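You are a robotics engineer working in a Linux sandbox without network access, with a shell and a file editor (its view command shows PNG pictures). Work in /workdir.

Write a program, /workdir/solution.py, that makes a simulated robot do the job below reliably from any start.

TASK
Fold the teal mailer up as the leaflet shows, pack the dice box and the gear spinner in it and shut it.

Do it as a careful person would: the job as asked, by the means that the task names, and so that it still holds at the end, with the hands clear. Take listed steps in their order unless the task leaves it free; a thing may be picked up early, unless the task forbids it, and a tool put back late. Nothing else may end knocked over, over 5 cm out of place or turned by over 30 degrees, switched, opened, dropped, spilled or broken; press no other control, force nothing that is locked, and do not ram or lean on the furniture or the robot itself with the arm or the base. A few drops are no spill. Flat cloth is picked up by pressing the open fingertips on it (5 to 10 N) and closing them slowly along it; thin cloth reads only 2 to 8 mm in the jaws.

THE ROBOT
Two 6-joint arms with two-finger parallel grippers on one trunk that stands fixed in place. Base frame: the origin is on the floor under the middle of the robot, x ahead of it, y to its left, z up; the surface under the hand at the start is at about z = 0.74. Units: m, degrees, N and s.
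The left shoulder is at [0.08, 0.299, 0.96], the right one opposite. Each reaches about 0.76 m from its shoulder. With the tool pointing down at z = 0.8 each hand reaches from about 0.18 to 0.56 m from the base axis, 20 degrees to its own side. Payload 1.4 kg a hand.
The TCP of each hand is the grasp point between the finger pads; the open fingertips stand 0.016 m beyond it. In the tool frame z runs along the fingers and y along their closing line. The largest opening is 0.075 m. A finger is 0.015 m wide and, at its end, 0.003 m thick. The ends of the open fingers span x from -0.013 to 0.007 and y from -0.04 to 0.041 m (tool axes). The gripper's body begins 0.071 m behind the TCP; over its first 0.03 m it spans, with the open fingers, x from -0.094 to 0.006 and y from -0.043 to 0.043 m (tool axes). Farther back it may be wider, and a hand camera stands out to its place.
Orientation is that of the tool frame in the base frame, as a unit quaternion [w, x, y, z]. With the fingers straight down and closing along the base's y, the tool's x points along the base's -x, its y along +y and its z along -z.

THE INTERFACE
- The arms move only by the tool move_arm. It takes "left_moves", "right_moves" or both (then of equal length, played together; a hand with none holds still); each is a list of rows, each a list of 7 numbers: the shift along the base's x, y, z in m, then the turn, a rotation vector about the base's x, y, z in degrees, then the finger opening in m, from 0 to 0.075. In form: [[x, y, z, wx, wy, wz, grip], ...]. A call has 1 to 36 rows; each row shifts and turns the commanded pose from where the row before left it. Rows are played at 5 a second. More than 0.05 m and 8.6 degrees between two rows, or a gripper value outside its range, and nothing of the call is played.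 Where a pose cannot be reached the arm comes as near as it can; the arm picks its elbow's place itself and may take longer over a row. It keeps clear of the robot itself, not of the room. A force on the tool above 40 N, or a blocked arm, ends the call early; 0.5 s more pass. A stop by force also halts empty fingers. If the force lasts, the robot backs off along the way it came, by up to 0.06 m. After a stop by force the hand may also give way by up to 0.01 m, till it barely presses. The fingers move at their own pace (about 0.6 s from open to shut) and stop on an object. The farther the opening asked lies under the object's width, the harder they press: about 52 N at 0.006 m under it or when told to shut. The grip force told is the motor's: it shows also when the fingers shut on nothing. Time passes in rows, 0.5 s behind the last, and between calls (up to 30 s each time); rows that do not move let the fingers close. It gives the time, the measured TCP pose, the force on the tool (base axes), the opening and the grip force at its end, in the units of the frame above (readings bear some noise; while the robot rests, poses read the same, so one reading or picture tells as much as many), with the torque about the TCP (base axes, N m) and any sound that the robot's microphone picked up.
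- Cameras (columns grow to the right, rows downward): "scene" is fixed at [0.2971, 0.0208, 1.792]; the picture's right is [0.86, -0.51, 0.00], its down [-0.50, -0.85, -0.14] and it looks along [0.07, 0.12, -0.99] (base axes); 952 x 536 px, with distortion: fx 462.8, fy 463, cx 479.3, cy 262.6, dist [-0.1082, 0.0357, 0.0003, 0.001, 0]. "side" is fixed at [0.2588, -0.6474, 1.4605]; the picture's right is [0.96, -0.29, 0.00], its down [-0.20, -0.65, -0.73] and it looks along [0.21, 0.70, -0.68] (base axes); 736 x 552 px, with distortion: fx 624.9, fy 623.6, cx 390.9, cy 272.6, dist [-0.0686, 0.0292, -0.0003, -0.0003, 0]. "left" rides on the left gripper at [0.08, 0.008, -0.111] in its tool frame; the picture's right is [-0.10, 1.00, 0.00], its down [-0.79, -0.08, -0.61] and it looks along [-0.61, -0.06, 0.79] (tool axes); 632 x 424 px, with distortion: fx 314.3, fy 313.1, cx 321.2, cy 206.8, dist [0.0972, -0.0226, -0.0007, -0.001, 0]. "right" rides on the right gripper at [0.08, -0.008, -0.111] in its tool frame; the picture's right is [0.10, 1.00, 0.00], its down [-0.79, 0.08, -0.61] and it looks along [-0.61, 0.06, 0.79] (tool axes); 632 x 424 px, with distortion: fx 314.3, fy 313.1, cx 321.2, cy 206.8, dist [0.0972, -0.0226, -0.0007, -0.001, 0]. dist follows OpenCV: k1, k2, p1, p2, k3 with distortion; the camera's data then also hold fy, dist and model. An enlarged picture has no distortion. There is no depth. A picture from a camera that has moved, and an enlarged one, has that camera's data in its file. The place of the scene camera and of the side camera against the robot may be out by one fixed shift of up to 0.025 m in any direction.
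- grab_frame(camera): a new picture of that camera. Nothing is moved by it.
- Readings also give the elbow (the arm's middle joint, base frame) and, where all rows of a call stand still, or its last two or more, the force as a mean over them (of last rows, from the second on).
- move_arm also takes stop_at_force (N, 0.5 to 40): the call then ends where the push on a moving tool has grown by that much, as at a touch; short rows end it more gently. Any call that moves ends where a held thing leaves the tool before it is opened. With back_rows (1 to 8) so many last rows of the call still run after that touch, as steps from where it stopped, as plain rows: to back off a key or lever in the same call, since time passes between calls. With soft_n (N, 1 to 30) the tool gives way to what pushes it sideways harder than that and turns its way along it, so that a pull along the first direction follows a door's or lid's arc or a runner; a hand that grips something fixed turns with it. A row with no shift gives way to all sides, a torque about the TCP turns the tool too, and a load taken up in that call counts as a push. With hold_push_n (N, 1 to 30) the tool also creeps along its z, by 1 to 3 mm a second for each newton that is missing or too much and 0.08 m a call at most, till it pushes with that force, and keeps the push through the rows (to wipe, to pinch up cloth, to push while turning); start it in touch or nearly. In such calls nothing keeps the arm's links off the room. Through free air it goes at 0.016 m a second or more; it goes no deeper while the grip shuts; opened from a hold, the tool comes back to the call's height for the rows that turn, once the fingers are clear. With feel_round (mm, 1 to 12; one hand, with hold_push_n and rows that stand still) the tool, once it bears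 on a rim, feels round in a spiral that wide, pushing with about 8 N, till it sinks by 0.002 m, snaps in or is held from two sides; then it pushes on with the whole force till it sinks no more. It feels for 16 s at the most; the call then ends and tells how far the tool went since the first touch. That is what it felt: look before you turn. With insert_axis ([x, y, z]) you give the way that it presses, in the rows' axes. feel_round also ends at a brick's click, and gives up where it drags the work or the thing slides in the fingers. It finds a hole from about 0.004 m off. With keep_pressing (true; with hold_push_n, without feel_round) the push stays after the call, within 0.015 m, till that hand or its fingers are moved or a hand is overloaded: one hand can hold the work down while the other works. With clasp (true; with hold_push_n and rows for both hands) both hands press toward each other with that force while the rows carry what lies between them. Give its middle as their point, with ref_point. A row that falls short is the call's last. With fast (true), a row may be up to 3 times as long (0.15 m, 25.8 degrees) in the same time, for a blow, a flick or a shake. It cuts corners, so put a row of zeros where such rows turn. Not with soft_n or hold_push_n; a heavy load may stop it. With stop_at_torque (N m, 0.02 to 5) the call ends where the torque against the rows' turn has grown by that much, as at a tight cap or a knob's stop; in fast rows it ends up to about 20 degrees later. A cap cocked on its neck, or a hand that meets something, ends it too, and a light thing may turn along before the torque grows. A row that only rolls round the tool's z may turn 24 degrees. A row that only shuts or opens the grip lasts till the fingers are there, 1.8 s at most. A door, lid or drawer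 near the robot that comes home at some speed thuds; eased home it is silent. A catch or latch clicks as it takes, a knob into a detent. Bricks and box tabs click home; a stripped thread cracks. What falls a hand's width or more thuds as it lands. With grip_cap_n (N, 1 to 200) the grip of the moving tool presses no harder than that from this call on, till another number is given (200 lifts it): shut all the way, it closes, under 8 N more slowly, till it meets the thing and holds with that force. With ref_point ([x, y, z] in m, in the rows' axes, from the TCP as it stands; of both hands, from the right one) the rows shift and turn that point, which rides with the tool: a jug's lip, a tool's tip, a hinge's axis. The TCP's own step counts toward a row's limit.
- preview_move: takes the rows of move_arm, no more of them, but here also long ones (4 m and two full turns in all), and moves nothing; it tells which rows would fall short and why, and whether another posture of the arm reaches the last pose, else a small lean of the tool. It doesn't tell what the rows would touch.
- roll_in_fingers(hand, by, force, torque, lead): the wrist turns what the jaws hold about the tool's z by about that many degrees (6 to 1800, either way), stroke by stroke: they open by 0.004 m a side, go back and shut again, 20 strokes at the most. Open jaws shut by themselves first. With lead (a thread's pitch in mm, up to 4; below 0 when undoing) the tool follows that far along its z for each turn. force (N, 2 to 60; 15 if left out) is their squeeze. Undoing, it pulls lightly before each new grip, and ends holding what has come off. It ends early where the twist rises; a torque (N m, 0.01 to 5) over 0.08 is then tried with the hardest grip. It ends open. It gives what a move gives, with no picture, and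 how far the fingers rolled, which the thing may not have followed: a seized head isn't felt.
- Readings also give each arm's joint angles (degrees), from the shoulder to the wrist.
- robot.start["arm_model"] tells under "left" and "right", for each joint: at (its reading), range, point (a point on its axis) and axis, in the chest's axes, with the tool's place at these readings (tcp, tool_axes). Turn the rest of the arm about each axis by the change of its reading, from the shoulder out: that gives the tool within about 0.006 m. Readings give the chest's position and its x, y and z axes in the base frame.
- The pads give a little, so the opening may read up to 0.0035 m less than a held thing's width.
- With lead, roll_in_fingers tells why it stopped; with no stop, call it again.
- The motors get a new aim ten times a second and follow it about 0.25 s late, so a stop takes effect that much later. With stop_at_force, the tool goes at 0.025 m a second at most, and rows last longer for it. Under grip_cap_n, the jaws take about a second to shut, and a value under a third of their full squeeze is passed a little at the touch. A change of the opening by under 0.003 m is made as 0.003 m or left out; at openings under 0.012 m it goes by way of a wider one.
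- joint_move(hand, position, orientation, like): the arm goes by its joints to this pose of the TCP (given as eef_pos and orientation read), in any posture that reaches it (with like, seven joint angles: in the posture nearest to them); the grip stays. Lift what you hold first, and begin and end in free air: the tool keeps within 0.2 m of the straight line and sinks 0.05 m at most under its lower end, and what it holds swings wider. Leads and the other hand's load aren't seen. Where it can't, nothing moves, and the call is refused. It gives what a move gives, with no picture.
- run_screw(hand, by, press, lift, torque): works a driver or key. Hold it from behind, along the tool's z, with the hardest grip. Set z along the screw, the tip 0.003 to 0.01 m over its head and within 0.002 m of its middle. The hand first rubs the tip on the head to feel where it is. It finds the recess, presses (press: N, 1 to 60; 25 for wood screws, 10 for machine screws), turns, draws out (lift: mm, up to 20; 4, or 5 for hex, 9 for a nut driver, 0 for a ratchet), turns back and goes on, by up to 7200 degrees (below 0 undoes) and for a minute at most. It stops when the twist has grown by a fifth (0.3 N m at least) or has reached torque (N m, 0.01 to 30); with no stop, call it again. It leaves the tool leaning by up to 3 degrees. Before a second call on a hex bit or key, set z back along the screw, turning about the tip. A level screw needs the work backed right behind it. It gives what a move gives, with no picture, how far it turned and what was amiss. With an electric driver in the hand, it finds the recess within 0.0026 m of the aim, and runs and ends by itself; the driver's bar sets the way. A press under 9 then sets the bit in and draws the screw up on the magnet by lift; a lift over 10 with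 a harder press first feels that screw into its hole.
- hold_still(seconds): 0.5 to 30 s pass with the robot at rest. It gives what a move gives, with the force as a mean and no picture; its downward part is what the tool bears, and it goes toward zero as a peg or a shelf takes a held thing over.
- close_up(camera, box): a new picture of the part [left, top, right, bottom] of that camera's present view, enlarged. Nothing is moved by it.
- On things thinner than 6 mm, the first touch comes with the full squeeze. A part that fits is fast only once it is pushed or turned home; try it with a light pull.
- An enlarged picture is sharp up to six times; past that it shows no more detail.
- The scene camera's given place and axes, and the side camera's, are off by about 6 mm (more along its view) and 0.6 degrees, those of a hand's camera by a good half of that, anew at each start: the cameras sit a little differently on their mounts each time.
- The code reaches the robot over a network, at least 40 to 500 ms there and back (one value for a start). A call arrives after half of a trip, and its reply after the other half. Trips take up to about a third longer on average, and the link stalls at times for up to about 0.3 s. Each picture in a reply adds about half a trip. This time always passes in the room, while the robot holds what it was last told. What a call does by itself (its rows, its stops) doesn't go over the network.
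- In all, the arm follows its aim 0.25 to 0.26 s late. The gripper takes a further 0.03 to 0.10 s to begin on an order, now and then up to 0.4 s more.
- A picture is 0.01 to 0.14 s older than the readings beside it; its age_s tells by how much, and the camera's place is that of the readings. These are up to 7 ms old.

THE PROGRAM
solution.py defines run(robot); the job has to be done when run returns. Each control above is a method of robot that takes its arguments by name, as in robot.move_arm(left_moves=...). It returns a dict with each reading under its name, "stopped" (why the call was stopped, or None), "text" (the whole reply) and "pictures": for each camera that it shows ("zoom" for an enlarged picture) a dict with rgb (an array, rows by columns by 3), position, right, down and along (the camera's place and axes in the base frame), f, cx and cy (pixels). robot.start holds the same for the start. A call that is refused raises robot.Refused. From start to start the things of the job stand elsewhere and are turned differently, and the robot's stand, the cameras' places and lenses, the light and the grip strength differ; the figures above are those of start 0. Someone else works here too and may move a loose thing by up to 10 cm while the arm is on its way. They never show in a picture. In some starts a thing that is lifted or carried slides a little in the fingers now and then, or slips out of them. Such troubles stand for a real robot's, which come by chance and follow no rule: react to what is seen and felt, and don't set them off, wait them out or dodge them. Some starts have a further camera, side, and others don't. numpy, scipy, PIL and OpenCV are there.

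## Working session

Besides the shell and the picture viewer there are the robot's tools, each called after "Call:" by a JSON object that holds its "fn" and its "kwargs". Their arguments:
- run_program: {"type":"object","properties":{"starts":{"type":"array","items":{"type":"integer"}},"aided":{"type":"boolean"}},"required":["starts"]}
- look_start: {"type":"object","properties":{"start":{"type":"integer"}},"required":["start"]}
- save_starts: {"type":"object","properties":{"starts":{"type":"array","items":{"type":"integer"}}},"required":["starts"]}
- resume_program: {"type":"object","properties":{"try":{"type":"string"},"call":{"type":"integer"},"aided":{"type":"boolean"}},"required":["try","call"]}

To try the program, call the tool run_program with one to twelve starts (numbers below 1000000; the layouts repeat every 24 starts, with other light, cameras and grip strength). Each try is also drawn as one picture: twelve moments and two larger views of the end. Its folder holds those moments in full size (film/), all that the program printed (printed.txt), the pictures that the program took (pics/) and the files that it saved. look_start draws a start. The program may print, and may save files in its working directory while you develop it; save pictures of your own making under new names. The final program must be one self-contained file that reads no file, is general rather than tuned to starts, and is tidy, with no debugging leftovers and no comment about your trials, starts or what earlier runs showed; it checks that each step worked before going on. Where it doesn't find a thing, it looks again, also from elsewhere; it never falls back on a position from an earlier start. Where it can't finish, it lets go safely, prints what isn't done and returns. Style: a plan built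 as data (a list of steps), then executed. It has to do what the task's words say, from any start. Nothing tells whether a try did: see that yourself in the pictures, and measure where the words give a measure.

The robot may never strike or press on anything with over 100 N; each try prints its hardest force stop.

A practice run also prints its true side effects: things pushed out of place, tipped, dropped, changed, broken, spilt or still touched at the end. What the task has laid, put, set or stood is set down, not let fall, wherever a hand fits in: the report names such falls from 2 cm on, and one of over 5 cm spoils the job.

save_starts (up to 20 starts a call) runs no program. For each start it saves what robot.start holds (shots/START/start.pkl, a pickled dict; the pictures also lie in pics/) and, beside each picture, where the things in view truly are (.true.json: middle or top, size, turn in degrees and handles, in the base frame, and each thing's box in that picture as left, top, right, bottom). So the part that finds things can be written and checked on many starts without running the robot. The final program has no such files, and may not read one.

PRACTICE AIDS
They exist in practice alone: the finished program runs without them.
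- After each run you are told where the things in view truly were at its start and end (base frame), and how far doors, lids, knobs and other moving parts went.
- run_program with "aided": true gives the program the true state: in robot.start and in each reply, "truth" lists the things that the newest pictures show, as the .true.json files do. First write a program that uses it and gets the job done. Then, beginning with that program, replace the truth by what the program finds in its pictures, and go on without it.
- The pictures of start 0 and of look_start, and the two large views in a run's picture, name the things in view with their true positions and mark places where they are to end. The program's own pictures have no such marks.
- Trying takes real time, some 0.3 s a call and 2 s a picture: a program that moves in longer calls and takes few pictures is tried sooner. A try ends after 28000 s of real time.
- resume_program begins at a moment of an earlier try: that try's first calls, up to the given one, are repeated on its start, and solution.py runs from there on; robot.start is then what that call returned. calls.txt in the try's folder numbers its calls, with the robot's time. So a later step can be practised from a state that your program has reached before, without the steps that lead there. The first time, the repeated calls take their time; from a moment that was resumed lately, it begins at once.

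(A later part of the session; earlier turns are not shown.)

```bash
cd /workdir && cat dev/job.py dev/plan.py dev/dbg.py; cat exp/g1.py exp/g2.py
```

```text
# ---------------------------------------------------------------- moves in the mailer's frame
# x runs to the mailer's right, y toward its lid; places are in mm. Moves are written for the
# right hand (side 1) and mirrored for the left hand (side -1).

HAND = {1: "right", -1: "left"}
TIP = (-1, 0, 16)


def tool(yaw, roll=0, pitch=0):
    """Fingers down with the camera toward yaw, then turned about the tool's x and y."""
    return turn([0, 0, yaw]) @ np.diag([1.0, -1, -1]) @ turn([roll, 0, 0]) @ turn([0, pitch, 0])


def at(place, rotation, point=TIP, grip=None, force=(0, 0, 0), rows=1, on=None):
    """A waypoint that puts a point of the tool at a place of the mailer, or of a folded panel (on)."""
    pose = frame(rotation, (np.array(place, float) - rotation @ point) * MM)
    return Way(pose if on is None else on @ pose, None if grip is None else grip * MM, force, np.array(point) * MM, rows)


def stay(grip=None, force=(0, 0, 0), point=TIP, rows=1):
    return Way(None, None if grip is None else grip * MM, force, np.array(point) * MM, rows)


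def full(name):
    return name if name in PANELS else "right " + name.replace("_", " ")


def folded(name, **angles):
    """A panel's pose in the mailer's frame; the keywords name creases on the right side."""
    return panel_poses(np.eye(4), {full(k): v for k, v in angles.items()})[full(name)]


def turning(angles, rotations):
    """The tool's rotation as a function of a flap's angle, through the given ones."""
    between = Slerp(angles, Rotation.from_matrix(np.array(rotations)))
    return lambda angle: between(np.clip(angle, angles[0], angles[-1])).as_matrix()


def cos_sin(angle):
    return np.cos(np.radians(angle)), np.sin(np.radians(angle))


def lying(x, y, yaw):
    return frame(turn([0, 0, yaw]), [x, y, TABLE])


def yaw_of(T):
    return np.degrees(np.arctan2(T[1, 0], T[0, 0]))


def around(pose, margin, *shapes):
    """Points that enclose the mailer, with its creases as in any of the shapes, by a margin in mm."""
    corners = np.vstack([apply(T, np.c_[outline, np.zeros(len(outline))] * MM)
                         for angles in shapes for T, (_, _, _, outline) in zip(panel_stack(pose, angles), PANELS.values())])
    return (corners[:, None] + np.vstack([np.eye(3), -np.eye(3)]) * margin * MM).reshape(-1, 3)


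LOOKOUT = {HAND[side]: [at((350, -245 * side, 1035), tool(-109 * side, 0, -40), grip=75)] for side in HAND}
POSE_SPREAD = np.r_[0.01, 0.01, 0.0003, np.radians([0.15, 0.15, 6])]
VIEW_SPREAD = np.r_[[1 * MM] * 3, np.radians([0.15] * 3)]


class Job(Rig):
    """The hands at work on the mailer, whose pose and crease angles are as last seen."""

    def __init__(self, robot):
        super().__init__(robot)
        self.pose = lying(0.42, 0, 0)
        self.angles = dict.fromkeys(CREASES, 0.0)
        self.spreads = dict.fromkeys(CREASES, 1.0)
        self.lead = 1
        self.surveyed = False
        self.places = {}
        self.held = {}

    def crease(self, name, side):
        name = name.replace("_", " ")
        return name if name in PANELS else f"{HAND[side]} {name}"

    def stand_back(self):
        self.move(LOOKOUT, 0.3)
        self.anchor()

    def see(self, side=1, outcomes=()):
        """Measure the mailer with the scene camera and both hands' cameras. Its creases are as they were
        or as in one of the outcomes, each of which gives some creases' angles and by how much they may differ."""
        guesses = [[{**known, **{self.crease(name, side): change[k] for name, change in outcome.items()}}
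                    for k, known in enumerate((self.angles, self.spreads))] for outcome in (*outcomes, {})]
        self.stand_back()
        for turns in ((), range(-40, 41, 4), range(-180, 180, 4)):
            for _ in range(2 if turns else 0):
                view = self.look("scene")
                self.pose = max((search_mailer(view, self.pose, angles, turns) for angles, _ in guesses), key=lambda found: found[1])[0]
            views = [self.look(camera, around(self.pose, 25, guesses[0][0], self.angles)) for camera in self.lenses]
            shapes = [measure(views, self.pose, *guess) for guess in guesses]
            shape = max(shapes, key=lambda other: other.likeness + 45 * (other is shapes[0]))
            if shape.share > 0.55:
                self.pose, self.angles = lying(*shape.pose[:2, 3], yaw_of(shape.pose)), shape.angles
                self.spreads = {crease: min(spread, 5) for crease, spread in shape.spreads.items()}
                return
        raise Trouble("the mailer cannot be made out")

    def placed(self, side, way):
        across, swap = np.diag([side, 1, 1, 1.0]), np.diag([1, side, 1, 1.0])
        pose = None if way.pose is None else self.pose @ across @ way.pose @ swap
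        return Way(pose, way.grip, self.pose[:3, :3] @ (way.force * [side, 1, 1]), way.point * [1, side, 1], way.rows)

    def do(self, paths, speed=0.15, **options):
        return self.move({HAND[s]: [self.placed(s, way) for way in path] for s, path in paths.items()}, speed, **options)

    def where(self, side, point=TIP):
        """Where a point of the tool is now, mirrored like the moves."""
        T = inverse(self.pose) @ self.arms[HAND[side]].pose
        return apply(T, np.multiply(point, [1, side, 1]) * MM) * [side, 1, 1] / MM

    def angle(self, name, side=1):
        return self.angles[self.crease(name, side)]

    def panel(self, side, name, **angles):
        """A panel's pose as last seen, or with other crease angles, mirrored like the moves."""
        seen = {crease: self.angle(crease.replace("right ", ""), side) for crease in CREASES if "left" not in crease}
        return folded(name, **{**seen, **angles})


# ---------------------------------------------------------------- the plan

def angles_within(**ranges):
    return lambda job, side: all(low <= job.angle(name, side) <= high for name, (low, high) in ranges.items())


def is_arranged(job, side):
    shift, angle = off_stage(job)
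    return np.linalg.norm(shift) < 0.012 and abs(angle) < 4


def is_at_workplace(job, side):
    miss = gap(WORKPLACE, job.pose)
    return job.angle("lid") > 20 or -0.015 < miss[0] < 0.008 and abs(miss[1]) < 0.02 and abs(np.degrees(miss[5])) < 4


def is_side_tipped(job, side):
    return job.angle("inner", side) > 7 or job.angle("outer", side) > 7


Step = namedtuple("Step", "what act side done outcomes first tries", defaults=((), (), 3))
RIGHT, LEFT, LEADING = 1, -1, 0

TURN_BLANK = Step("turn the flat mailer toward the hands", arrange, LEADING, is_arranged, tries=16)
TIP_WING = Step("tip a wing up", tip_wing, LEADING, angles_within(wing=(7, 90)), [{"wing": (10, 7)}], [TURN_BLANK], 5)
TIP_FRONT = Step("tip the front wall up", tip_front, RIGHT, angles_within(front=(7, 95)), [{"front": (10, 6)}], tries=5)
DRAW_NEAR = {side: Step("draw the mailer to where both hands reach it", carry, side, is_at_workplace, tries=2) for side in HAND}
TIP_SIDE = {side: Step(f"tip the {HAND[side]} wall up", tip_side, side, is_side_tipped, [{"inner": (10, 6), "top": (0, 2), "outer": (0, 2)}], [DRAW_NEAR[-side]], 5) for side in HAND}
ROLLED_IN = {"outer": (90, 6), "top": (88, 1), "inner": (92, 1), "front_ear": (90, 1), "back_ear": (90, 1), "front": (88, 6), "back": (88, 6)}
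SPRUNG_OPEN = {"outer": (52, 10), "top": (50, 3), "inner": (35, 20), "front_ear": (93, 5), "back_ear": (93, 5), "front": (84, 6), "back": (80, 6)}
SHUT = {"lid": (91, 6), "tuck": (88, 1), "left_wing": (100, 1), "right_wing": (100, 1)}

PLAN = [
    Step("find the flat mailer", survey, RIGHT, lambda job, side: job.surveyed),
    Step("set the gear spinner aside", park, LEFT, is_parked, tries=5),
    Step("set the dice box aside", park, RIGHT, is_parked, tries=5),
    Step("fold the back wall up", raise_back, LEADING, angles_within(back=(60, 95)),
         [{"back": (72, 12), "lid": (0, 10), "wing": (5, 10), "tuck": (0, 4)}], [TURN_BLANK, TIP_WING]),
    Step("fold the front wall up", raise_front, RIGHT, angles_within(front=(70, 95)),
         [{"front": (80, 10), "back": (72, 8), "left_front_ear": (-4, 5), "right_front_ear": (-4, 5)}], [TIP_FRONT]),
    *(Step(f"fold the {HAND[side]} ears in", fold_ears, side, angles_within(front_ear=(80, 120), back_ear=(80, 120)),
           [{"front_ear": (92, 12), "back_ear": (92, 12), "front": (80, 8), "back": (72, 8)}], [DRAW_NEAR[LEFT]]) for side in (LEFT, RIGHT)),
    *(Step(f"fold the {HAND[side]} wall up and roll it in", fold, side, angles_within(outer=(83, 100)), [ROLLED_IN, SPRUNG_OPEN], [TIP_SIDE[side], DRAW_NEAR[-side]], 4)
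      for side, fold in ((RIGHT, first_side), (LEFT, second_side))),
    Step("pack the gear spinner", pack, LEFT, is_packed, first=[DRAW_NEAR[LEFT]], tries=5),
    Step("pack the dice box", pack, RIGHT, is_packed, first=[DRAW_NEAR[LEFT]], tries=5),
    *(Step(f"fold the {HAND[side]} wing", fold_wing, side, angles_within(wing=(84, 125)), [{"wing": (98, 12), "lid": (-5, 8)}], [DRAW_NEAR[LEFT]]) for side in (RIGHT, LEFT)),
    Step("fold the tuck flap", fold_tuck, LEFT, angles_within(tuck=(50, 100)), [{"tuck": (62, 10), "lid": (-15, 10)}], [DRAW_NEAR[LEFT]]),
    Step("shut the lid", shut, LEFT, angles_within(lid=(84, 100)), [SHUT, {"lid": (47, 12), "tuck": (62, 8)}], [DRAW_NEAR[LEFT]], 4),
]


def let_go(job):
    """Set down what the hands carry, open them and draw them back from wherever they are."""
    for side, hand in HAND.items():
        arm = job.arms[hand]
        T = arm.pose
        if side in job.held and arm.width / MM > ITEM[side].width - 8:
            high = frame(T[:3, :3], [T[0, 3], T[1, 3], TABLE + 0.1])
            set_aside(job, side, [Way(high), Way(frame(None, (0, -0.15 * side, 0)) @ high)])
        elif T[2, 3] < TABLE + 0.25:
            away = frame(None, 0.04 * ([0, 0, 1] - T[:3, 2])) @ T
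            job.move({hand: [Way(T, rows=2), Way(T, min(arm.width + 0.025, 0.075), rows=4), Way(away)]}, 0.1, grip_cap_n=200)
        job.held.pop(side, None)


def carry_out(job, step):
    """Try a step until it is seen to be done."""
    side = step.side or job.lead
    for _ in range(step.tries):
        if step.done(job, side):
            return True
        for preparation in step.first:
            carry_out(job, preparation)
        job.note(f"== {step.what}")
        try:
            step.act(job, side)
        except (Trouble, job.robot.Refused) as trouble:
            job.note(f"== TROUBLE {trouble}")
            let_go(job)
        if job.surveyed:
            job.see(side, step.outcomes)
    return step.done(job, side)

import pickle, os, time, glob
from PIL import Image
np.set_printoptions(precision=4, suppress=True, linewidth=200)
LOG=open('log.txt','w') if __name__!='offline' else None
def log(*a):
    LOG.write(' '.join(str(x) for x in a)+'\n'); LOG.flush()
def short(n): return ''.join(w[0] for w in n.split()) if ' ' in n else n
def show(a): return ' '.join(f'{short(k)}={v:.0f}' for k,v in a.items() if abs(v)>1.5)
def true_angles(truth):
    return {t['name'][12:].replace(' wall top',' top').replace(' wall','').replace('lid wing','wing').replace('tuck flap','tuck'):t['now'] for t in truth if 'now' in t}
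def fine_truth(truth):
    m=[t for t in truth if t['name']=='teal mailer']
    if not m: return None
    m=m[0]; R=turn([0,0,m['yaw']])[:2,:2]
    ref={'right outer wall':(83.2,0),'left outer wall':(-83.2,0),'front wall':(0,-51.5),'back wall':(0,51.5)}
    A=[(0,0)]; B=[m['centre'][:2]]
    for t in truth:
        if t['name'][12:] in ref: A.append(np.array(ref[t['name'][12:]])*MM); B.append(t['pivot'][:2])
    A=np.array(A,float); B=np.array(B,float); a=(A-A.mean(0))@R.T; c=B-B.mean(0)
    d=(a[:,0]*c[:,1]-a[:,1]*c[:,0]).sum()/((a*a).sum()+0.01); R=turn([0,0,m['yaw']+np.degrees(d)])
    return frame(R,[*(B.mean(0)-R[:2,:2]@A.mean(0)),0.74])
STD=('stops so far','time','left_','right_','chest','left joints allow','right joints allow','taken')
class Spy:
    def __init__(s,robot,n=0): s._r=robot; s.start=robot.start; s.Refused=robot.Refused; s.n=n; s.truth=robot.start.get('truth',[]); s.t=0
    def __getattr__(s,name):
        def f(**kw):
            r=getattr(s._r,name)(**kw); s.n+=1; s.truth=r.get('truth',s.truth); s.t=r.get('time',s.t)
            ex=[l for l in r['text'].split('\n') if not l.startswith(STD) and name not in('close_up',) and not(name=='preview_move' and 'every row' in l)]
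            if ex or r['stopped']: log('   !!',s.n,name,r['stopped'] or '',' / '.join(ex)[:300])
            return r
        return f
def pack(o):
    if type(o).__module__==Rig.__module__: return {'__cls':type(o).__name__,'d':pack(o.__dict__)}
    if isinstance(o,dict): return {k:pack(v) for k,v in o.items()}
    if isinstance(o,(list,tuple)): return type(o)(pack(v) for v in o)
    return o
def unpack(o):
    if isinstance(o,dict) and '__cls' in o:
        c=globals()[o['__cls']]; x=c.__new__(c); x.__dict__.update(unpack(o['d'])); return x
    if isinstance(o,dict): return {k:unpack(v) for k,v in o.items()}
    if isinstance(o,(list,tuple)): return type(o)(unpack(v) for v in o)
    return o
class Dev(Job):
    nsnap=0; snaps=(); D=None; override=False; verbose=True; k=0
    def call(s,name,**kw):
        r=Rig.call(s,name,**kw); s.known={**getattr(s,'known',{}),**true_angles(s.robot.truth)}; s.save(); return r
    def save(s):
        os.makedirs('ck',exist_ok=True)
        pickle.dump((s.robot.n,s.robot.truth,pack({k:v for k,v in s.__dict__.items() if k not in('robot','fixed','reply','snaps','lenses','shots')})),open(f'ck/{s.robot.n}.pkl','wb'))
    def look(s,*a,**k):
        v=Job.look(s,*a,**k); X=fine_truth(s.robot.truth)
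        s.shots=getattr(s,'shots',[])[-2:]+[dict(png=cv2.imencode('.png',v.rgb)[1],f=v.f,c=v.c,dist=v.dist,pose=v.pose,bodies=[b for a in s.arms.values() for b in a.bodies()],T=X)]; return v
    def see(s,side=1,outcomes=()):
        before=(s.pose,dict(s.angles),dict(s.spreads),side,outcomes); t=time.time()
        try: Job.see(s,side,outcomes)
        finally:
            Ts=[x['T'] for x in s.shots if x['T'] is not None]
            if Ts and s.D is None: s.D=s.pose@inverse(Ts[0]); log('D',(gap(s.pose,Ts[0])*1000).round(1))
            T=s.D@Ts[0] if Ts else s.pose; A={c:s.known.get(c,s.angles[c]) for c in CREASES}
            pickle.dump((s.shots,before,T,A),open(f'see{s.robot.n:04d}.pkl','wb'))
        e=gap(s.pose,T); old=s.__dict__.setdefault('seen',{}); big=np.abs(e*[1e3,1e3,0,0,0,100]).max()>2
        txt=' '.join(f"{short(c)}={A[c]:.0f}"+(f"({s.angles[c]-A[c]:+.0f})" if abs(s.angles[c]-A[c])>2.5 else '') for c in CREASES if abs(A[c]-old.get(c,0))>2.5 or abs(s.angles[c]-A[c])>2.5); old.update(A)
        log(f"[{s.robot.n}] {s.robot.t:.0f}s SEE {T[0,3]*1000:.0f},{T[1,3]*1000:.0f},{yaw_of(T):.0f}"+(f" ERR({e[0]*1000:.1f},{e[1]*1000:.1f},{np.degrees(e[5]):.1f})" if big else ''),txt)
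        if s.override: s.pose,s.angles=T,A
        s.save()
    def note(s,tag):
        if s.D is None or tag[:2]=='==': return log(f'[{s.robot.n}]',tag)
        T=fine_truth(s.robot.truth); D=np.eye(4) if T is None else inverse(s.pose)@s.D@T; m=[t for t in s.robot.truth if t['name']=='teal mailer']
        F=lambda h:(s.arms[h].force@s.pose[:3,:3]).round(0)
        now=true_angles(s.robot.truth); old=s.__dict__.setdefault('told',{}); ch={k:v for k,v in now.items() if abs(v-old.get(k,0))>0.9}; old.update(ch); V=lambda v:','.join(str(int(round(x))) for x in v); H=''
        for sd,h in HAND.items():
            p=s.where(sd)
            if np.abs(p-old.get(h,0)).max()>2 and p[0]<225: H+=f" {h[0].upper()}({V(p)}) F({V(F(h))}) w{s.arms[h].width/MM:.0f}"; old[h]=p
        z=[(round(t['centre'][2]*1000-741),t['tilt']) for t in m]
        log(f"\n[{s.robot.n}] {s.robot.t:.0f}s {tag}: {' '.join(f'{short(k)}={v:.0f}' for k,v in ch.items())} | d{V([*D[:2,3]/MM,turn_of(D[:3,:3])[2]])}{'' if z==[(0,0)] else z}{H}")
        for t,*a in s.snaps:
            if t==tag: s.snap(*a)
    def trace(s,p,goal,angle):
        v=s.where(p.side,p.point)-p.hinge; LOG.write(f'{goal:.0f}>{angle:.0f} f{p.force:.1f} r{np.linalg.norm(np.cross(v,p.axis)):.0f}; ')
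    def snap(s,cam,p=(0,0,50),half=170):
        s.nsnap+=1
        if cam in SIDES: r=s.call('grab_frame',camera=cam); rgb=r['pictures'][cam]['rgb']
        else:
            v=s.lenses[cam] if cam in s.lenses else s.robot.__dict__.get('side') or View(s.robot.start['pictures'][cam]); P=apply(s.pose,np.array(p)*MM); u=v.project(P); hp=half*MM*v.f[0]/np.linalg.norm(P-v.pose[:3,3]); H,W=v.rgb.shape[:2]
            r=s.call('close_up',camera=cam,box=[int(max(0,u[0]-hp)),int(max(0,u[1]-hp*.75)),int(min(W,u[0]+hp)),int(min(H,u[1]+hp*.75))]); rgb=r['pictures']['zoom']['rgb']
        Image.fromarray(rgb).save(f's{s.nsnap:02d}.png'); LOG.write(f'snap{s.nsnap} ')
def resume(robot,run,n):
    d=glob.glob(f'/workdir/runs/{run}*')[0]; s0=pickle.load(open(f'/workdir/shots/{int(d.split("start")[-1])}/start.pkl','rb'))
    s=Dev(type('R',(),{'start':s0}))
    m=max(k for k in (int(os.path.basename(f)[:-4]) for f in glob.glob(d+'/ck/*.pkl')) if k<=n)
    _,truth,st=pickle.load(open(f'{d}/ck/{m}.pkl','rb')); s.__dict__.update(unpack(st))
    s.__dict__.setdefault('held',{}); s.robot=Spy(robot,n); s.robot.truth=truth; s.nsnap=0; s.lenses.update({c:View(p) for c,p in s0['pictures'].items()if c=='scene'}); s.robot.side=View(s0['pictures']['side']) if 'side' in s0['pictures'] else None
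    return s
def go(j,a=None,b=None):
    idx=lambda w:[i for i,x in enumerate(PLAN) if w in x.what][0]
    for j.k in range(j.k if a is None else idx(a),len(PLAN) if b is None else idx(b)+1):
        if not carry_out(j,PLAN[j.k]): return log('FAILED',PLAN[j.k].what)
    log('DONE')
def place(x,y,yaw): return frame(turn([0,0,yaw]),[x,y,TABLE])
def spring(b,h):
    "force the tool exerts (mailer axes), from the joint lag"
    a=b.arms[h]; qc,_=a.solve(a.aim,a.q); tau=(qc-a.q-a.push)*a.STIFFNESS; T,J=a.jacobian(a.q); Jp=J[:3]+np.cross(J[3:].T,0.016*T[:3,2]).T
    w=1/np.array([.3,.8,.6,.05,.06,.05]); return (np.linalg.lstsq(Jp.T*w[:,None],tau*w,rcond=None)[0]@b.pose[:3,:3]).round(1)

def guard(f):
    def g(robot):
        import traceback
        try: f(robot)
        except Exception as e: log('CRASH',repr(e),[(x.name,x.lineno) for x in traceback.extract_tb(e.__traceback__)][1:])
    return g
def run(robot):
    go(Dev(Spy(robot)))
def run(robot):
    j=resume(robot,'057',414); j.override=False
    seat_side(j,-1); let_go_side(j,1); click_side(j,-1); j.see(-1,[ROLLED_IN,SPRUNG_OPEN])
    go(j,'left wall')
```

```bash
cd /workdir && cat dev/items.py dev/model.py dev/see.py
```

```text
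# ---------------------------------------------------------------- learning the robot's errors

ASIDE = [{HAND[side]: [at((x, -y * side, z), tool(180, 0, pitch), grip=75)] for side in HAND}
         for x, y, z, pitch in ((280, 470, 950, 0), (450, 480, 1010, -20), (400, 250, 1010, -20), (290, 250, 950, 0))]


def fit_view(view, pose, reaches=(20, 14, 10, 6, 4, 3, 2, 2)):
    """Correct a view's pose by the flat blank at pose; gives how many rim points fit and how many there are."""
    flat = dict.fromkeys(CREASES, 0.0)
    view.pose = pose @ inverse(search_mailer(view, pose, flat, range(-12, 13, 4))[0]) @ view.pose
    return fit_shape([view], pose, flat, [1e-6] * 6, dict.fromkeys(CREASES, 1e-3), [[0.05] * 3 + [0.1] * 3], reaches)[3].sum(1)


def find_blank(job):
    """The flat blank's pose as the scene camera shows it."""
    flat = dict.fromkeys(CREASES, 0.0)
    for hands in ASIDE:
        job.move(hands, 0.3)
        pose = search_mailer(job.look("scene"), job.pose, flat, range(0, 360, 4))[0]
        view = job.look("scene", around(pose, 25, flat))
        pose, _, _, counts = fit_shape([view], pose, flat, POSE_SPREAD, dict.fromkeys(CREASES, 1e-3), [VIEW_SPREAD * 1e-3], (12, 8, 6, 4, 3))
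        if counts[0].sum() > 60:
            return lying(*pose[:2, 3], yaw_of(pose)), view
    raise Trouble("the flat mailer is not to be seen")


def sight_blank(job, side, chance):
    """Look at the blank with one hand from many postures; gives the sightings for calibrate."""
    arm, home, sights = job.arms[HAND[side]], Way(job.arms[HAND[side]].pose), []
    for _ in range(20000):
        R = tool(180 + 35 * side + chance.uniform(-90, 90), chance.uniform(-35, 35), chance.uniform(-40, 15))
        T = frame(R, job.pose[:3, 3] + [chance.uniform(-0.15, 0.12), -side * chance.uniform(-0.08, 0.2), chance.uniform(0.1, 0.18)])
        eye, sight = apply(T, [0.08, 0, -0.111]), R @ [-0.5, 0, 0.86]
        aimed = np.linalg.norm(eye + sight * (TABLE - eye[2]) / sight[2] - apply(job.pose, [0, 0.05, 0])) < 0.1
        if aimed and T[0, 3] < 0.55 and job.reaches(arm.side, [T]):
            job.move({arm.side: [Way(T)]}, 0.25)
            view = job.look(arm.side)
            fitting, shown = fit_view(view, job.pose)
            if fitting > max(60, 0.7 * shown):
                sights.append((view, arm.q, arm.heading, arm.goal + arm.push - arm.q))
            if len(sights) == 11:
                break
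    job.move({arm.side: [home]}, 0.25)
    if len(sights) < 6:
        raise Trouble(f"the {arm.side} hand's camera does not make out the flat mailer")
    views, _, headings, lags = zip(*sights)
    arm.mount = fit_mount(views, arm.mount)[0]
    for j, (heading, lag) in enumerate(zip(np.transpose(headings), np.transpose(lags))):
        A = np.c_[np.ones(len(lag)), heading]
        middle, half = np.linalg.solve(A.T @ A + np.eye(2), A.T @ lag + [0, arm.lead[1, j]])
        arm.lead[:, j] = middle + np.array([-1, 1]) * max(half, 0.001)
    return [(arm.side, q, heading, 0, inverse(job.pose) @ view.pose @ inverse(arm.mount)) for view, q, heading, _ in sights]


def survey(job, side):
    """Find the blank, and learn from pictures of it where the hands and the scene camera truly are."""
    job.pose, chance = find_blank(job)[0], np.random.default_rng(1)
    sightings = sight_blank(job, -1, chance) + sight_blank(job, 1, chance)
    again, view = find_blank(job)
    if np.abs(gap(again, job.pose) * [1, 1, 1, 0.2, 0.2, 0.2]).max() > 2 * MM:
        raise Trouble("the mailer has been moved")
    poses = [job.pose]
    misses = calibrate(job.arms, sightings, poses)
    job.note(f"calibrated {(misses.std(0) * 1000).round(1)}")
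    job.pose, job.lead = poses[0], 1 if poses[0][1, 1] < 0 else -1
    view.pose = job.pose @ inverse(again) @ view.pose
    fit_shape([view], job.pose, job.angles, [1e-6] * 6, dict.fromkeys(CREASES, 1e-3), [[0.02] * 3 + [0.01] * 3], (6, 4, 3, 2, 2))
    job.scene, job.surveyed = view.pose, True


# ---------------------------------------------------------------- the things to pack

class Item:
    """A thing to pack: its outline and height in mm, and how strongly a pixel has its colour."""

    def __init__(self, name, outline, height, colour, least):
        self.name, self.height, self.colour, self.least = name, height, colour, least
        self.corners = np.array([(x, y, z) for x, y in outline for z in (0, height)]) * MM
        self.width = 2 * max(y for _, y in outline)
        self.round = len(outline) > 4

    def blobs(self, view, z):
        """The hulls, in pixels, of the patches of its colour that are about its size."""
        mask = ((self.colour(*np.moveaxis(view.smooth, 2, 0)) > self.least) & (view.free > 0)).astype("u1")
        scale = view.f[0] * MM / abs(view.pose[2, 3] - z)
        mask = cv2.morphologyEx(mask, cv2.MORPH_CLOSE, np.ones((int(4 * scale) * 2 + 3,) * 2, "u1"))
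        hulls = [cv2.convexHull(c)[:, 0].astype(float) for c in cv2.findContours(mask, cv2.RETR_EXTERNAL, cv2.CHAIN_APPROX_SIMPLE)[0]]
        areas = [cv2.contourArea(view.on_level(h, z)[:, :2].astype("f4")) / MM ** 2 if len(h) > 2 else 0 for h in hulls]
        return [h for area, h in sorted(zip(areas, hulls), key=lambda pair: -pair[0]) if 700 < area < 9000]

    def fit(self, view, stack, z=TABLE):
        """Its pose in a view, standing at height z, by the reach of its outline in all directions; None if it is not there."""
        ways = np.array([cos_sin(a) for a in range(0, 360, 10)])
        top = z + self.height * MM
        for hull in self.blobs(view, top):
            spots = view.on_level(hull, top)[:, :2]
            reach, farthest = (spots @ ways.T).max(0), (spots @ ways.T).argmax(0)
            whole = cv2.erode(view.free, np.ones((7, 7)))[hull[farthest, 1].astype(int), hull[farthest, 0].astype(int)] > 0
            whole &= first_hit(stack, view.pose[:3, 3], view.on_level(view.project(np.c_[spots[farthest] + 4 * MM * ways, np.full(len(ways), top)]), top + 0.012)) > 1

            def misses(p):
                corners = apply(frame(turn([0, 0, p[2]]), [p[0] * MM, p[1] * MM, z]), self.corners)
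                miss = ((view.on_level(view.project(corners), top)[:, :2] @ ways.T).max(0) - reach) / MM
                return np.where(whole, miss, np.minimum(miss, 0))

            middle = (spots.min(0) + spots.max(0)) / 2 / MM
            best = min((least_squares(misses, [*middle, yaw], loss="cauchy", diff_step=1e-4) for yaw in ((45,) if self.round else (30, 90, 150))), key=lambda r: r.cost)
            if (np.abs(best.fun[whole]) < 2.5).sum() >= 15:
                return frame(turn([0, 0, best.x[2]]), [*best.x[:2] * MM, z])
        return None


DICE = Item("dice box", [(-42, -23), (42, -23), (42, 23), (-42, 23)], 18, lambda r, g, b: np.minimum(b - g, 3 * (r - g)) / (b + g + 12), 0.06)
SPINNER = Item("gear spinner", [26 * np.array(cos_sin(a)) for a in range(0, 360, 15)], 16, lambda r, g, b: np.minimum(r - g, r - b) / (r + g + 12), 0.16)
ITEM = {1: DICE, -1: SPINNER}


def sight_item(job, item, camera, near):
    """Its pose in an enlarged picture of the place, which is kept as where it was last seen."""
    view = job.look(camera, near + 0.09 * np.array([(1, 0, 0), (-1, 0, 0), (0, 1, 0), (0, -1, 0)]))
    job.places[item.name] = item.fit(view, panel_stack(job.pose, job.angles), TABLE + CARD * is_inside(job, near))
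    return job.places[item.name]


def is_inside(job, place):
    return bool((np.abs(apply(inverse(job.pose), place)[:2]) < [0.07, 0.05]).all())


def find_item(job, item):
    """Where it was last seen; failing that, look for it from above and with the hands' cameras, the hands at one place after another."""
    for hands in (None, *ASIDE):
        if job.places.get(item.name) is None and hands:
            job.move(hands, 0.3)
        for camera in job.lenses:
            if job.places.get(item.name) is not None:
                return job.places[item.name]
            view = job.look(camera)
            for hull in item.blobs(view, TABLE)[:4]:
                middle = view.on_level(hull, TABLE).mean(0)
                if 0.15 < middle[0] < 0.8 and abs(middle[1]) < 0.7 and sight_item(job, item, camera, middle) is not None:
                    return job.places[item.name]
    raise Trouble(f"the {item.name} is not to be seen")


def holding(pose, yaw, pitch, back=0, up=0, **more):
    """The waypoint that has a thing at pose between the fingers, or lies so many mm back along the fingers and up from there."""
    R = tool(yaw, 0, pitch)
    place = pose[:3, 3] / MM + [0, 0, 4 + up] + 5 * np.array([*cos_sin(yaw), 0]) - back * R[:, 2]
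    return at(place, R, CORNER, **more)


def pick(job, side, item, pitches):
    """Take hold of it; gives the hand's yaw and pitch."""
    arm, pose = job.arms[HAND[side]], find_item(job, item)
    for _ in range(6):
        home = np.degrees(np.arctan2(*(arm.points[0] - pose[:3, 3])[1::-1]))
        yaws = home + np.array([0, 30, -30, 60, -60]) if item.round else yaw_of(pose) + np.array([0, 180])
        yaws = sorted(yaws, key=lambda yaw: -cos_sin(yaw - home)[0])
        grasps = ((yaw, pitch) for pitch in pitches for yaw in yaws if job.reaches(arm.side, [holding(pose, yaw, pitch, back).pose for back in (65, 0)]))
        yaw, pitch = next(grasps, (None, None))
        if yaw is None:
            toward = np.array([0.4, -0.3 * side, TABLE]) - pose[:3, 3]
            drag(job, {side: [apply(pose, [0, 0, item.height * MM]) + t * toward / np.linalg.norm(toward) for t in np.linspace(0, 0.09, 7)]})
            seen = job.places[item.name] = None
        else:
            job.move({arm.side: [holding(pose, yaw, pitch, 65, grip=75)]}, 0.25)
            seen = sight_item(job, item, arm.side, pose[:3, 3])
        if seen is None:
            job.stand_back()
            pose = find_item(job, item)
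            continue
        moved, pose = np.linalg.norm(gap(seen, pose)[:2]), seen
        swivel = 0 if item.round else (yaw_of(seen) - yaw + 90) % 180 - 90
        job.note(f"{item.name} moved {moved / MM:.1f} {swivel:.1f} grasp {yaw:.0f} {pitch}")
        if moved < 0.015 and abs(swivel) < 12:
            job.move({arm.side: [holding(pose, yaw + swivel, pitch, 25), holding(pose, yaw + swivel, pitch)]}, 0.08)
            job.move({arm.side: [stay(0, rows=2)]}, grip_cap_n=15)
            if abs(arm.width / MM - item.width + 1) < 4.5:
                job.places[item.name], job.held[side] = None, pitch
                bring(job, side, [holding(pose, yaw + swivel, pitch, up=16)], 0.08)
                return yaw + swivel, pitch
            job.move({arm.side: [stay(75, rows=3), holding(pose, yaw + swivel, pitch, 65)]})
    raise Trouble(f"the {item.name} cannot be taken hold of")


def bring(job, side, ways, speed):
    arm, item = job.arms[HAND[side]], ITEM[side]
    if not job.move({arm.side: ways}, speed) or arm.width / MM < item.width - 8:
        raise Trouble(f"the {item.name} has slipped from the fingers")
    if job.lag(arm.side) > 8 * MM:
        raise Trouble(f"the {item.name} has met something")


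def set_down(job, side, spot, yaw, opening):
    hand, pitch = HAND[side], job.held[side]
    job.move({hand: [holding(spot, yaw, pitch, up=2), holding(spot, yaw, pitch, force=(0, 0, -2), rows=3)]}, 0.05)
    job.note("down")
    job.move({hand: [stay(opening, rows=4), holding(spot, yaw, pitch, up=30)]}, 0.08, grip_cap_n=200)
    del job.held[side]


def set_aside(job, side, ways):
    """Take what the hand holds along these ways and on to its place at the side."""
    spot, pitch = lying(0.42, -0.46 * side, 0), job.held[side]
    bring(job, side, [*ways, holding(spot, 180, pitch, up=16)], 0.15)
    set_down(job, side, spot, 180, 75)
    job.move({HAND[side]: [holding(spot, 180, pitch, 65)]})
    sight_item(job, ITEM[side], HAND[side], spot[:3, 3])


def park(job, side):
    """Set a thing down out of the way of the folding."""
    yaw, pitch = pick(job, side, ITEM[side], (-20, -5, -32, -42, 12))
    x, y, _ = job.arms[HAND[side]].pose[:3, 3]
    set_aside(job, side, [holding(lying(max(x, 0.37), y, 0), yaw, pitch, up=16)])


def pack(job, side):
    """Set a thing down in the mailer: the spinner is then pushed to its side, the dice box stands against the back wall, clear of the tuck's way."""
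    _, pitch = pick(job, side, ITEM[side], (-30, -24))
    yaw = yaw_of(job.pose) - 90
    beside, above, spot = (job.pose @ frame(None, np.array([x * side, y, 2.7]) * MM) for x, y in ((200, -10), (22, 0), (22, 9.5)))
    far = bool(job.where(side)[0] > 200)
    bring(job, side, [holding(beside, yaw, pitch, up=16) if far else Way(frame(None, (0, 0, 0.065)) @ job.arms[HAND[side]].pose)], 0.15)
    bring(job, side, [holding(beside, yaw, pitch, up=76)] * far + [holding(above, yaw, pitch, up=76)], 0.15)
    job.note("above")
    for height in (42, 5):
        bring(job, side, [holding(above, yaw, pitch, up=height)], 0.06)
    set_down(job, side, spot if ITEM[side] is DICE else above, yaw, ITEM[side].width + 4)
    if ITEM[side] is SPINNER:
        lean = tool(-90, 0, -30)
        job.do({side: [at((-20, -3, 36), lean, grip=0), at((-20, -3, 10), lean), at((4, -3, 10), lean), at((-4, -3, 40), lean), at((0, -3, 100), lean)]}, 0.06)
    else:
        job.move({HAND[side]: [holding(above, yaw, pitch, up=100)]})
    job.note("packed")


def is_parked(job, side):
    x, y, _ = find_item(job, ITEM[side])[:3, 3]
    return x > 0.2 and abs(y) > 0.43


def is_packed(job, side):
    x, y, _ = apply(inverse(job.pose), find_item(job, ITEM[side])[:3, 3]) / MM
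    job.note(f"item at {x:.0f} {y:.0f}")
    return abs(x) < 55 and abs(y) < 30


# ---------------------------------------------------------------- the mailer's panels

def panel_table():
    """Each panel's parent, a point of its crease, the way it extends from there and its outline, in mm on the flat blank."""
    def both(half):
        return half + [(-x, y) for x, y in half[::-1]]

    table = {
        "base": (None, (0, 0), (0, 1), both([(83.2, -51.5), (83.2, 51.5)])),
        "front": ("base", (0, -51.5), (0, -1), both([(0.1, -101.2), (5.4, -102.6), (9.8, -107.1), (11.3, -112.2), (80.4, -112.2), (80.4, -51.5)])),
        "back": ("base", (0, 51.5), (0, 1), both([(80.4, 51.5), (80.4, 112.5)])),
        "lid": ("back", (0, 112.5), (0, 1), both([(72.6, 112.5), (72.6, 212.1)])),
        "tuck": ("lid", (0, 212.1), (0, 1), both([(67.3, 212.1), (67.3, 244), (65.6, 252.4), (60.8, 259.8), (53.4, 264.6), (45.1, 266.2)]))}
    ear = [(79.85, 54.8), (122.9, 54.8), (126.9, 58.8), (126.9, 94.5), (102.3, 108.7), (79.85, 110.1)]
    wing = [(72.1, 115.3), (82, 117), (88.9, 120), (97.6, 125.5), (106.2, 133.5), (115.7, 145.2), (123.5, 157.3), (123.5, 186.7), (72.1, 205.1)]
    sided = {
        "front ear": ("front", 79.85, [(x, -y) for x, y in ear[::-1]]),
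        "back ear": ("back", 79.85, ear),
        "wing": ("lid", 72.1, wing),
        "outer": ("base", 83.2, [(83.2, -51.4), (89.7, -52.9), (144.4, -52.9), (144.4, 52.9), (89.7, 52.9), (83.2, 51.4)]),
        "top": ("outer", 144.4, [(144.4, -48.6), (151.1, -48.3), (151.1, 48.3), (144.4, 48.6)]),
        "inner": ("top", 151.1, [(151.1, -48.3), (209.6, -45.6), (209.6, 45.6), (151.1, 48.3)])}
    for side, s in (("left", -1), ("right", 1)):
        for name, (parent, x, outline) in sided.items():
            parent = f"{side} {parent}" if parent in sided else parent
            table[f"{side} {name}"] = (parent, (s * x, 0), (s, 0), [(s * u, v) for u, v in outline[::s]])
    return table


PANELS = panel_table()
CREASES = [name for name in PANELS if name != "base"]


def crease_line(name):
    """A point on a panel's crease and the axis that it folds about, on the flat blank."""
    _, (x, y), (u, v), _ = PANELS[name]
    return np.array([x * MM, y * MM, CARD / 2]), np.array([v, -u, 0.0])


def panel_poses(pose, angles):
    """For each panel, the move that takes it from the flat blank to where it is."""
    poses = {"base": pose}
    for name in CREASES:
        point, axis = crease_line(name)
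        R = turn(axis * angles.get(name, 0))
        poses[name] = poses[PANELS[name][0]] @ frame(R, point - R @ point)
    return poses


# ---------------------------------------------------------------- seeing the mailer

def panel_rims():
    """Points on the panels' rims with their panel, their direction and whether the card is cut there; and the panels as rasters."""
    rasters = np.zeros((len(PANELS), 1200, 900), "u1")
    for raster, (_, _, _, outline) in zip(rasters, PANELS.values()):
        cv2.fillPoly(raster, [np.round((np.array(outline) * 2 + [450, 600]) * 16).astype("i4")], 1, shift=4)
    card, rims = rasters.max(0), []
    for k, (_, _, _, outline) in enumerate(PANELS.values()):
        for a, b in zip(np.array(outline), np.roll(outline, -1, 0)):
            length = np.linalg.norm(b - a)
            t, n = (b - a) / length, int(length / 6 + 0.3)
            for s in (np.arange(n) + 0.5) / max(n, 1):
                p = a + s * (b - a)
                column, row = np.round((p + [t[1], -t[0]]) * 2 + [450, 600]).astype(int)
                rims.append((*p * MM, CARD / 2, *t, 0, k, not card[row, column]))
    rims = np.array(rims)
    return rims[:, :3], rims[:, 3:6], rims[:, 6].astype(int), rims[:, 7] > 0, rasters


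RIM_POINT, RIM_ALONG, RIM_PANEL, RIM_CUT, RASTERS = panel_rims()


def carried_by(crease, name):
    return name is not None and (name == crease or carried_by(crease, PANELS[name][0]))


CARRIES = np.array([[carried_by(crease, name) for crease in CREASES] for name in PANELS])


def panel_stack(pose, angles):
    return np.array(list(panel_poses(pose, angles).values()))


def first_hit(stack, eye, points):
    """How far the first card lies along the rays from eye through the points, as a share of the points' distance."""
    origin = np.einsum("kji,kj->ki", stack[:, :3, :3], eye - stack[:, :3, 3])
    rays = (points - eye) @ stack[:, :3, :3]
    hits = []
    for face in (0, CARD):
        t = (face - origin[:, 2:]) / (rays[..., 2] + 1e-12)
        cells = np.clip((origin[:, None, :2] + t[..., None] * rays[..., :2]) * 2000 + [450.5, 600.5], 0, [899, 1199]).astype(int)
        hits.append(np.where((RASTERS[np.arange(len(stack))[:, None], cells[..., 1], cells[..., 0]] > 0) & (t > 0), t, np.inf))
    return np.min(hits, (0, 1))


def visible_rims(view, stack):
    """The rim points at which this view should show teal ending, at the card's outline or at a cut edge:
    their places, pixels, outward normals, panels, and the pixels that a millimetre takes there."""
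    eye, R = view.pose[:3, 3], stack[RIM_PANEL, :3, :3]
    middle = np.einsum("nij,nj->ni", R, RIM_POINT) + stack[RIM_PANEL, :3, 3]
    along, normal = np.einsum("nij,nj->ni", R, RIM_ALONG), R[:, :, 2]
    outward, distance = np.cross(along, normal), np.linalg.norm(eye - middle, axis=1)
    sight, scale = (eye - middle) / distance[:, None], view.f[0] * MM / distance
    across = np.cross(along, sight)
    across /= np.linalg.norm(across, axis=1)[:, None]
    thickness, depth = (across * normal).sum(1), (across * outward).sum(1)
    shown = first_hit(stack, eye, middle + CARD / 2 * outward) > 1 - CARD / distance
    cut = RIM_CUT & ((sight * outward).sum(1) > 0) & (np.abs(thickness) * scale * CARD / MM > 1.5)
    outline = np.flatnonzero(~cut & (np.abs(depth) > 0.08))
    cut = np.flatnonzero(cut & shown)
    index = np.r_[outline, cut, cut]
    face = np.r_[np.sign((sight * normal).sum(1))[outline], np.ones(len(cut)), -np.ones(len(cut))]
    ending = across[index] * np.r_[np.sign(depth[outline]), -np.sign(thickness[cut]), np.sign(thickness[cut])][:, None]
    points, n = middle[index] + normal[index] * face[:, None] * CARD / 2, len(outline)
    keep = np.isfinite(first_hit(stack, eye, points - 1.5 * MM * ending))
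    keep[:n] &= np.isinf(first_hit(stack, eye, points[:n] + 4 * MM * ending[:n])) & np.isinf(first_hit(stack, eye, points[:n] + (CARD * np.abs(thickness[outline]) + 0.5 * MM)[:, None] * ending[:n]))
    keep[:n] &= np.abs(first_hit(stack, eye, points[:n] - 0.8 * MM * ending[:n]) - 1) < 15 * MM / distance[outline]
    pixels, normals = edge_normals(view, points, along[index], ending)
    keep &= view.sample(pixels[:, None], view.free)[:, 0] > 0.99
    return points[keep], pixels[keep], normals[keep], RIM_PANEL[index][keep], scale[index][keep]


def teal_ends(view, pixels, normals, reach):
    """How far along each normal the teal ends, in pixels; nan where it does not."""
    steps = np.arange(-reach - 2, reach + 2.01, 0.5)
    line = pixels[:, None] + steps[None, :, None] * normals[:, None]
    value, share = view.sample(line, view.green), view.sample(line, view.teal)
    ends = (share[:, :-8] > 0.55) & (share[:, 8:] < 0.45) | (share[:, :-8] > 0.55) & (share[:, 6:-2] < 0.45)
    fall = np.where(ends, value[:, 2:-6] - value[:, 6:-2], -1) / (1 + (steps[4:-4] / reach) ** 2)
    k, height = peak(np.nan_to_num(fall, nan=-1))
    return np.where(height > 0, 0.5 * k - reach, np.nan)


def likeness(views, pose, angles):
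    """How well the views bear out this shape: by the teal that it covers and by the rims that are where it has them."""
    stack, score = panel_stack(pose, angles), 0
    for view in views:
        cover = np.zeros(view.coarse.shape, "u1")
        for T, (_, _, _, outline) in zip(stack, PANELS.values()):
            corners = view.project(apply(T, np.c_[outline, np.full(len(outline), 1.35)] * MM))
            cv2.fillPoly(cover, [np.round((corners - 1.5) * 4).astype("i4")], 1, shift=4)
        _, pixels, normals, _, scale = visible_rims(view, stack)
        if len(pixels):
            share = view.sample(pixels[:, None] + (np.arange(-2.4, 3.7, 0.6) * scale[:, None])[..., None] * normals[:, None], view.teal)
            fall = (np.maximum.accumulate(share, 1) - share).max(1)
            score += np.nansum(np.minimum(fall, 0.6) / 0.6 - 0.4)
        score += view.coarse[cover > 0].sum() * (4 * np.linalg.norm(view.pose[:3, 3] - pose[:3, 3]) / view.f[0] / MM) ** 2 / 60
    return score


def fit_shape(views, pose, angles, pose_spread, spreads, view_spreads, reaches):
    """Fit the mailer's pose, its crease angles and the views' poses to the rims; reaches are in mm.
    Gives the pose, the angles, their uncertainty and, for each panel, how many rim points fit and how many there are."""
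    prior = np.r_[pose_spread, np.radians([spreads[c] for c in CREASES]), np.ravel(view_spreads)] ** -2.0
    total, n = np.zeros(len(prior)), 6 + len(CREASES)
    for reach in reaches:
        stack, rows, misses, counts = panel_stack(pose, angles), [], [], 0
        hinges = np.array([apply(T, crease_line(c)[0]) for T, c in zip(stack[1:], CREASES)])
        axes = np.array([T[:3, :3] @ crease_line(c)[1] for T, c in zip(stack[1:], CREASES)])
        for i, view in enumerate(views):
            points, pixels, normals, panels, scale = visible_rims(view, stack)
            miss = teal_ends(view, pixels, normals, max(2, round(reach * np.median(scale)))) / scale if len(points) else scale
            J, slope = np.zeros((len(points), len(prior))), pixel_slope(view, points, normals) / scale[:, None]
            J[:, :6] = np.c_[slope, np.cross(points - pose[:3, 3], slope)]
            J[:, 6:n] = np.einsum("ci,nci->nc", axes, np.cross(points[:, None] - hinges, slope[:, None])) * CARRIES[panels]
            J[:, n + 6 * i:n + 6 * i + 6] = -np.c_[slope, np.cross(points - view.pose[:3, 3], slope)]
            rows.append(J[np.isfinite(miss)])
            misses.append(miss[np.isfinite(miss)])
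            counts += np.array([np.bincount(panels, w, len(PANELS)) for w in (np.abs(miss) < 1.2, None)])
        J, miss, step = np.vstack(rows), np.concatenate(misses), np.zeros(len(prior))
        for width in np.maximum(0.5, reach / np.array([2, 3, 4, 6, 6])):
            w = 1 / (1 + ((miss - J @ step) / width) ** 2) / (3 * width) ** 2
            H = J.T @ (J * w[:, None]) + np.diag(prior)
            step = np.linalg.solve(H, J.T @ (w * miss) - prior * total)
        total += step
        pose = nudged(pose, step[:6])
        angles = {c: angles[c] + np.degrees(d) for c, d in zip(CREASES, step[6:n])}
        for view, d in zip(views, step[n:].reshape(-1, 6)):
            view.pose = nudged(view.pose, d)
    return pose, angles, dict(zip(CREASES, np.degrees(np.sqrt(np.diag(np.linalg.inv(H))[6:n])))), counts


def scan_creases(views, pose, angles, spreads, ranges):
    """Try these creases through their ranges, twice over, and keep the angles that the views bear out best."""
    best = dict(angles)
    for share, step in ((1, 3), (0.4, 2)):
        for crease, reach in ranges.items():
            tries = best[crease] + np.arange(-share * reach, share * reach + 1, step)
            tries = tries[(tries > (-60 if crease == "lid" else -8)) & (tries < 135)]
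            best[crease] = max([*tries, best[crease]], key=lambda a: likeness(views, pose, {**best, crease: a}) - min(1.5 * ((a - angles[crease]) / spreads[crease]) ** 2, 12))
    return best


Shape = namedtuple("Shape", "likeness share pose angles spreads")


def measure(views, pose, angles, spreads):
    """The mailer's shape near the expected one, with its likeness to the views and the share of its rim that fits them."""
    views, loose = [copy.copy(view) for view in views], [VIEW_SPREAD] * len(views)
    pose = fit_shape(views, pose, angles, POSE_SPREAD, spreads, np.multiply(loose, 1e-3), (16, 12, 9, 7, 5, 4))[0]
    ranges = {c: 2.5 * spreads[c] for c in CREASES if spreads[c] > 5}
    for _ in range(2):
        angles = scan_creases(views, pose, angles, spreads, ranges)
        pose, angles, _, (fitting, shown) = fit_shape(views, pose, angles, POSE_SPREAD, {c: min(spreads[c], 8) for c in CREASES}, loose, (6, 4, 3, 2, 2))
        ranges = {c: 70 for k, c in enumerate(CREASES, 1) if fitting[k] < 0.4 * shown[k] - 2 and spreads[c] > 1}
        if not ranges:
            break
    return Shape(likeness(views, pose, angles), fitting.sum() / max(shown.sum(), 100), pose, angles, spreads)


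def table_map(view, image, cell=3 * MM, z=TABLE):
    """An image of the view as seen from straight above, over the whole work area: rows run along x, columns along y."""
    x, y = np.meshgrid(np.arange(0, 0.95, cell), np.arange(-0.66, 0.66, cell), indexing="ij")
    return np.nan_to_num(view.sample(view.project(np.dstack([x, y, np.full_like(x, z)])), image))


def search_mailer(view, pose, angles, turns):
    """The pose, turned by one of turns and shifted anywhere on the table, at which the mailer's outline covers the most teal, and how much."""
    seen, found = table_map(view, (2 * view.teal - 1) * view.free), []
    for a in turns:
        turned = pose @ frame(turn([0, 0, a]))
        cover = np.zeros((201, 201), "u1")
        for T, (_, _, _, outline) in zip(panel_stack(turned, angles), PANELS.values()):
            corners = view.on_level(view.project(apply(T, np.c_[outline, np.zeros(len(outline))] * MM)), TABLE)
            cv2.fillPoly(cover, [np.round(((corners - pose[:3, 3])[:, 1::-1] / (3 * MM) + 100) * 16).astype("i4")], 1, shift=4)
        _, score, _, (column, row) = cv2.minMaxLoc(cv2.filter2D(seen, -1, cover.astype("f4"), borderType=cv2.BORDER_CONSTANT))
        found.append((frame(turned[:3, :3], [3 * MM * row, 3 * MM * column - 0.66, TABLE]), score))
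    return max(found, key=lambda pair: pair[1])
```

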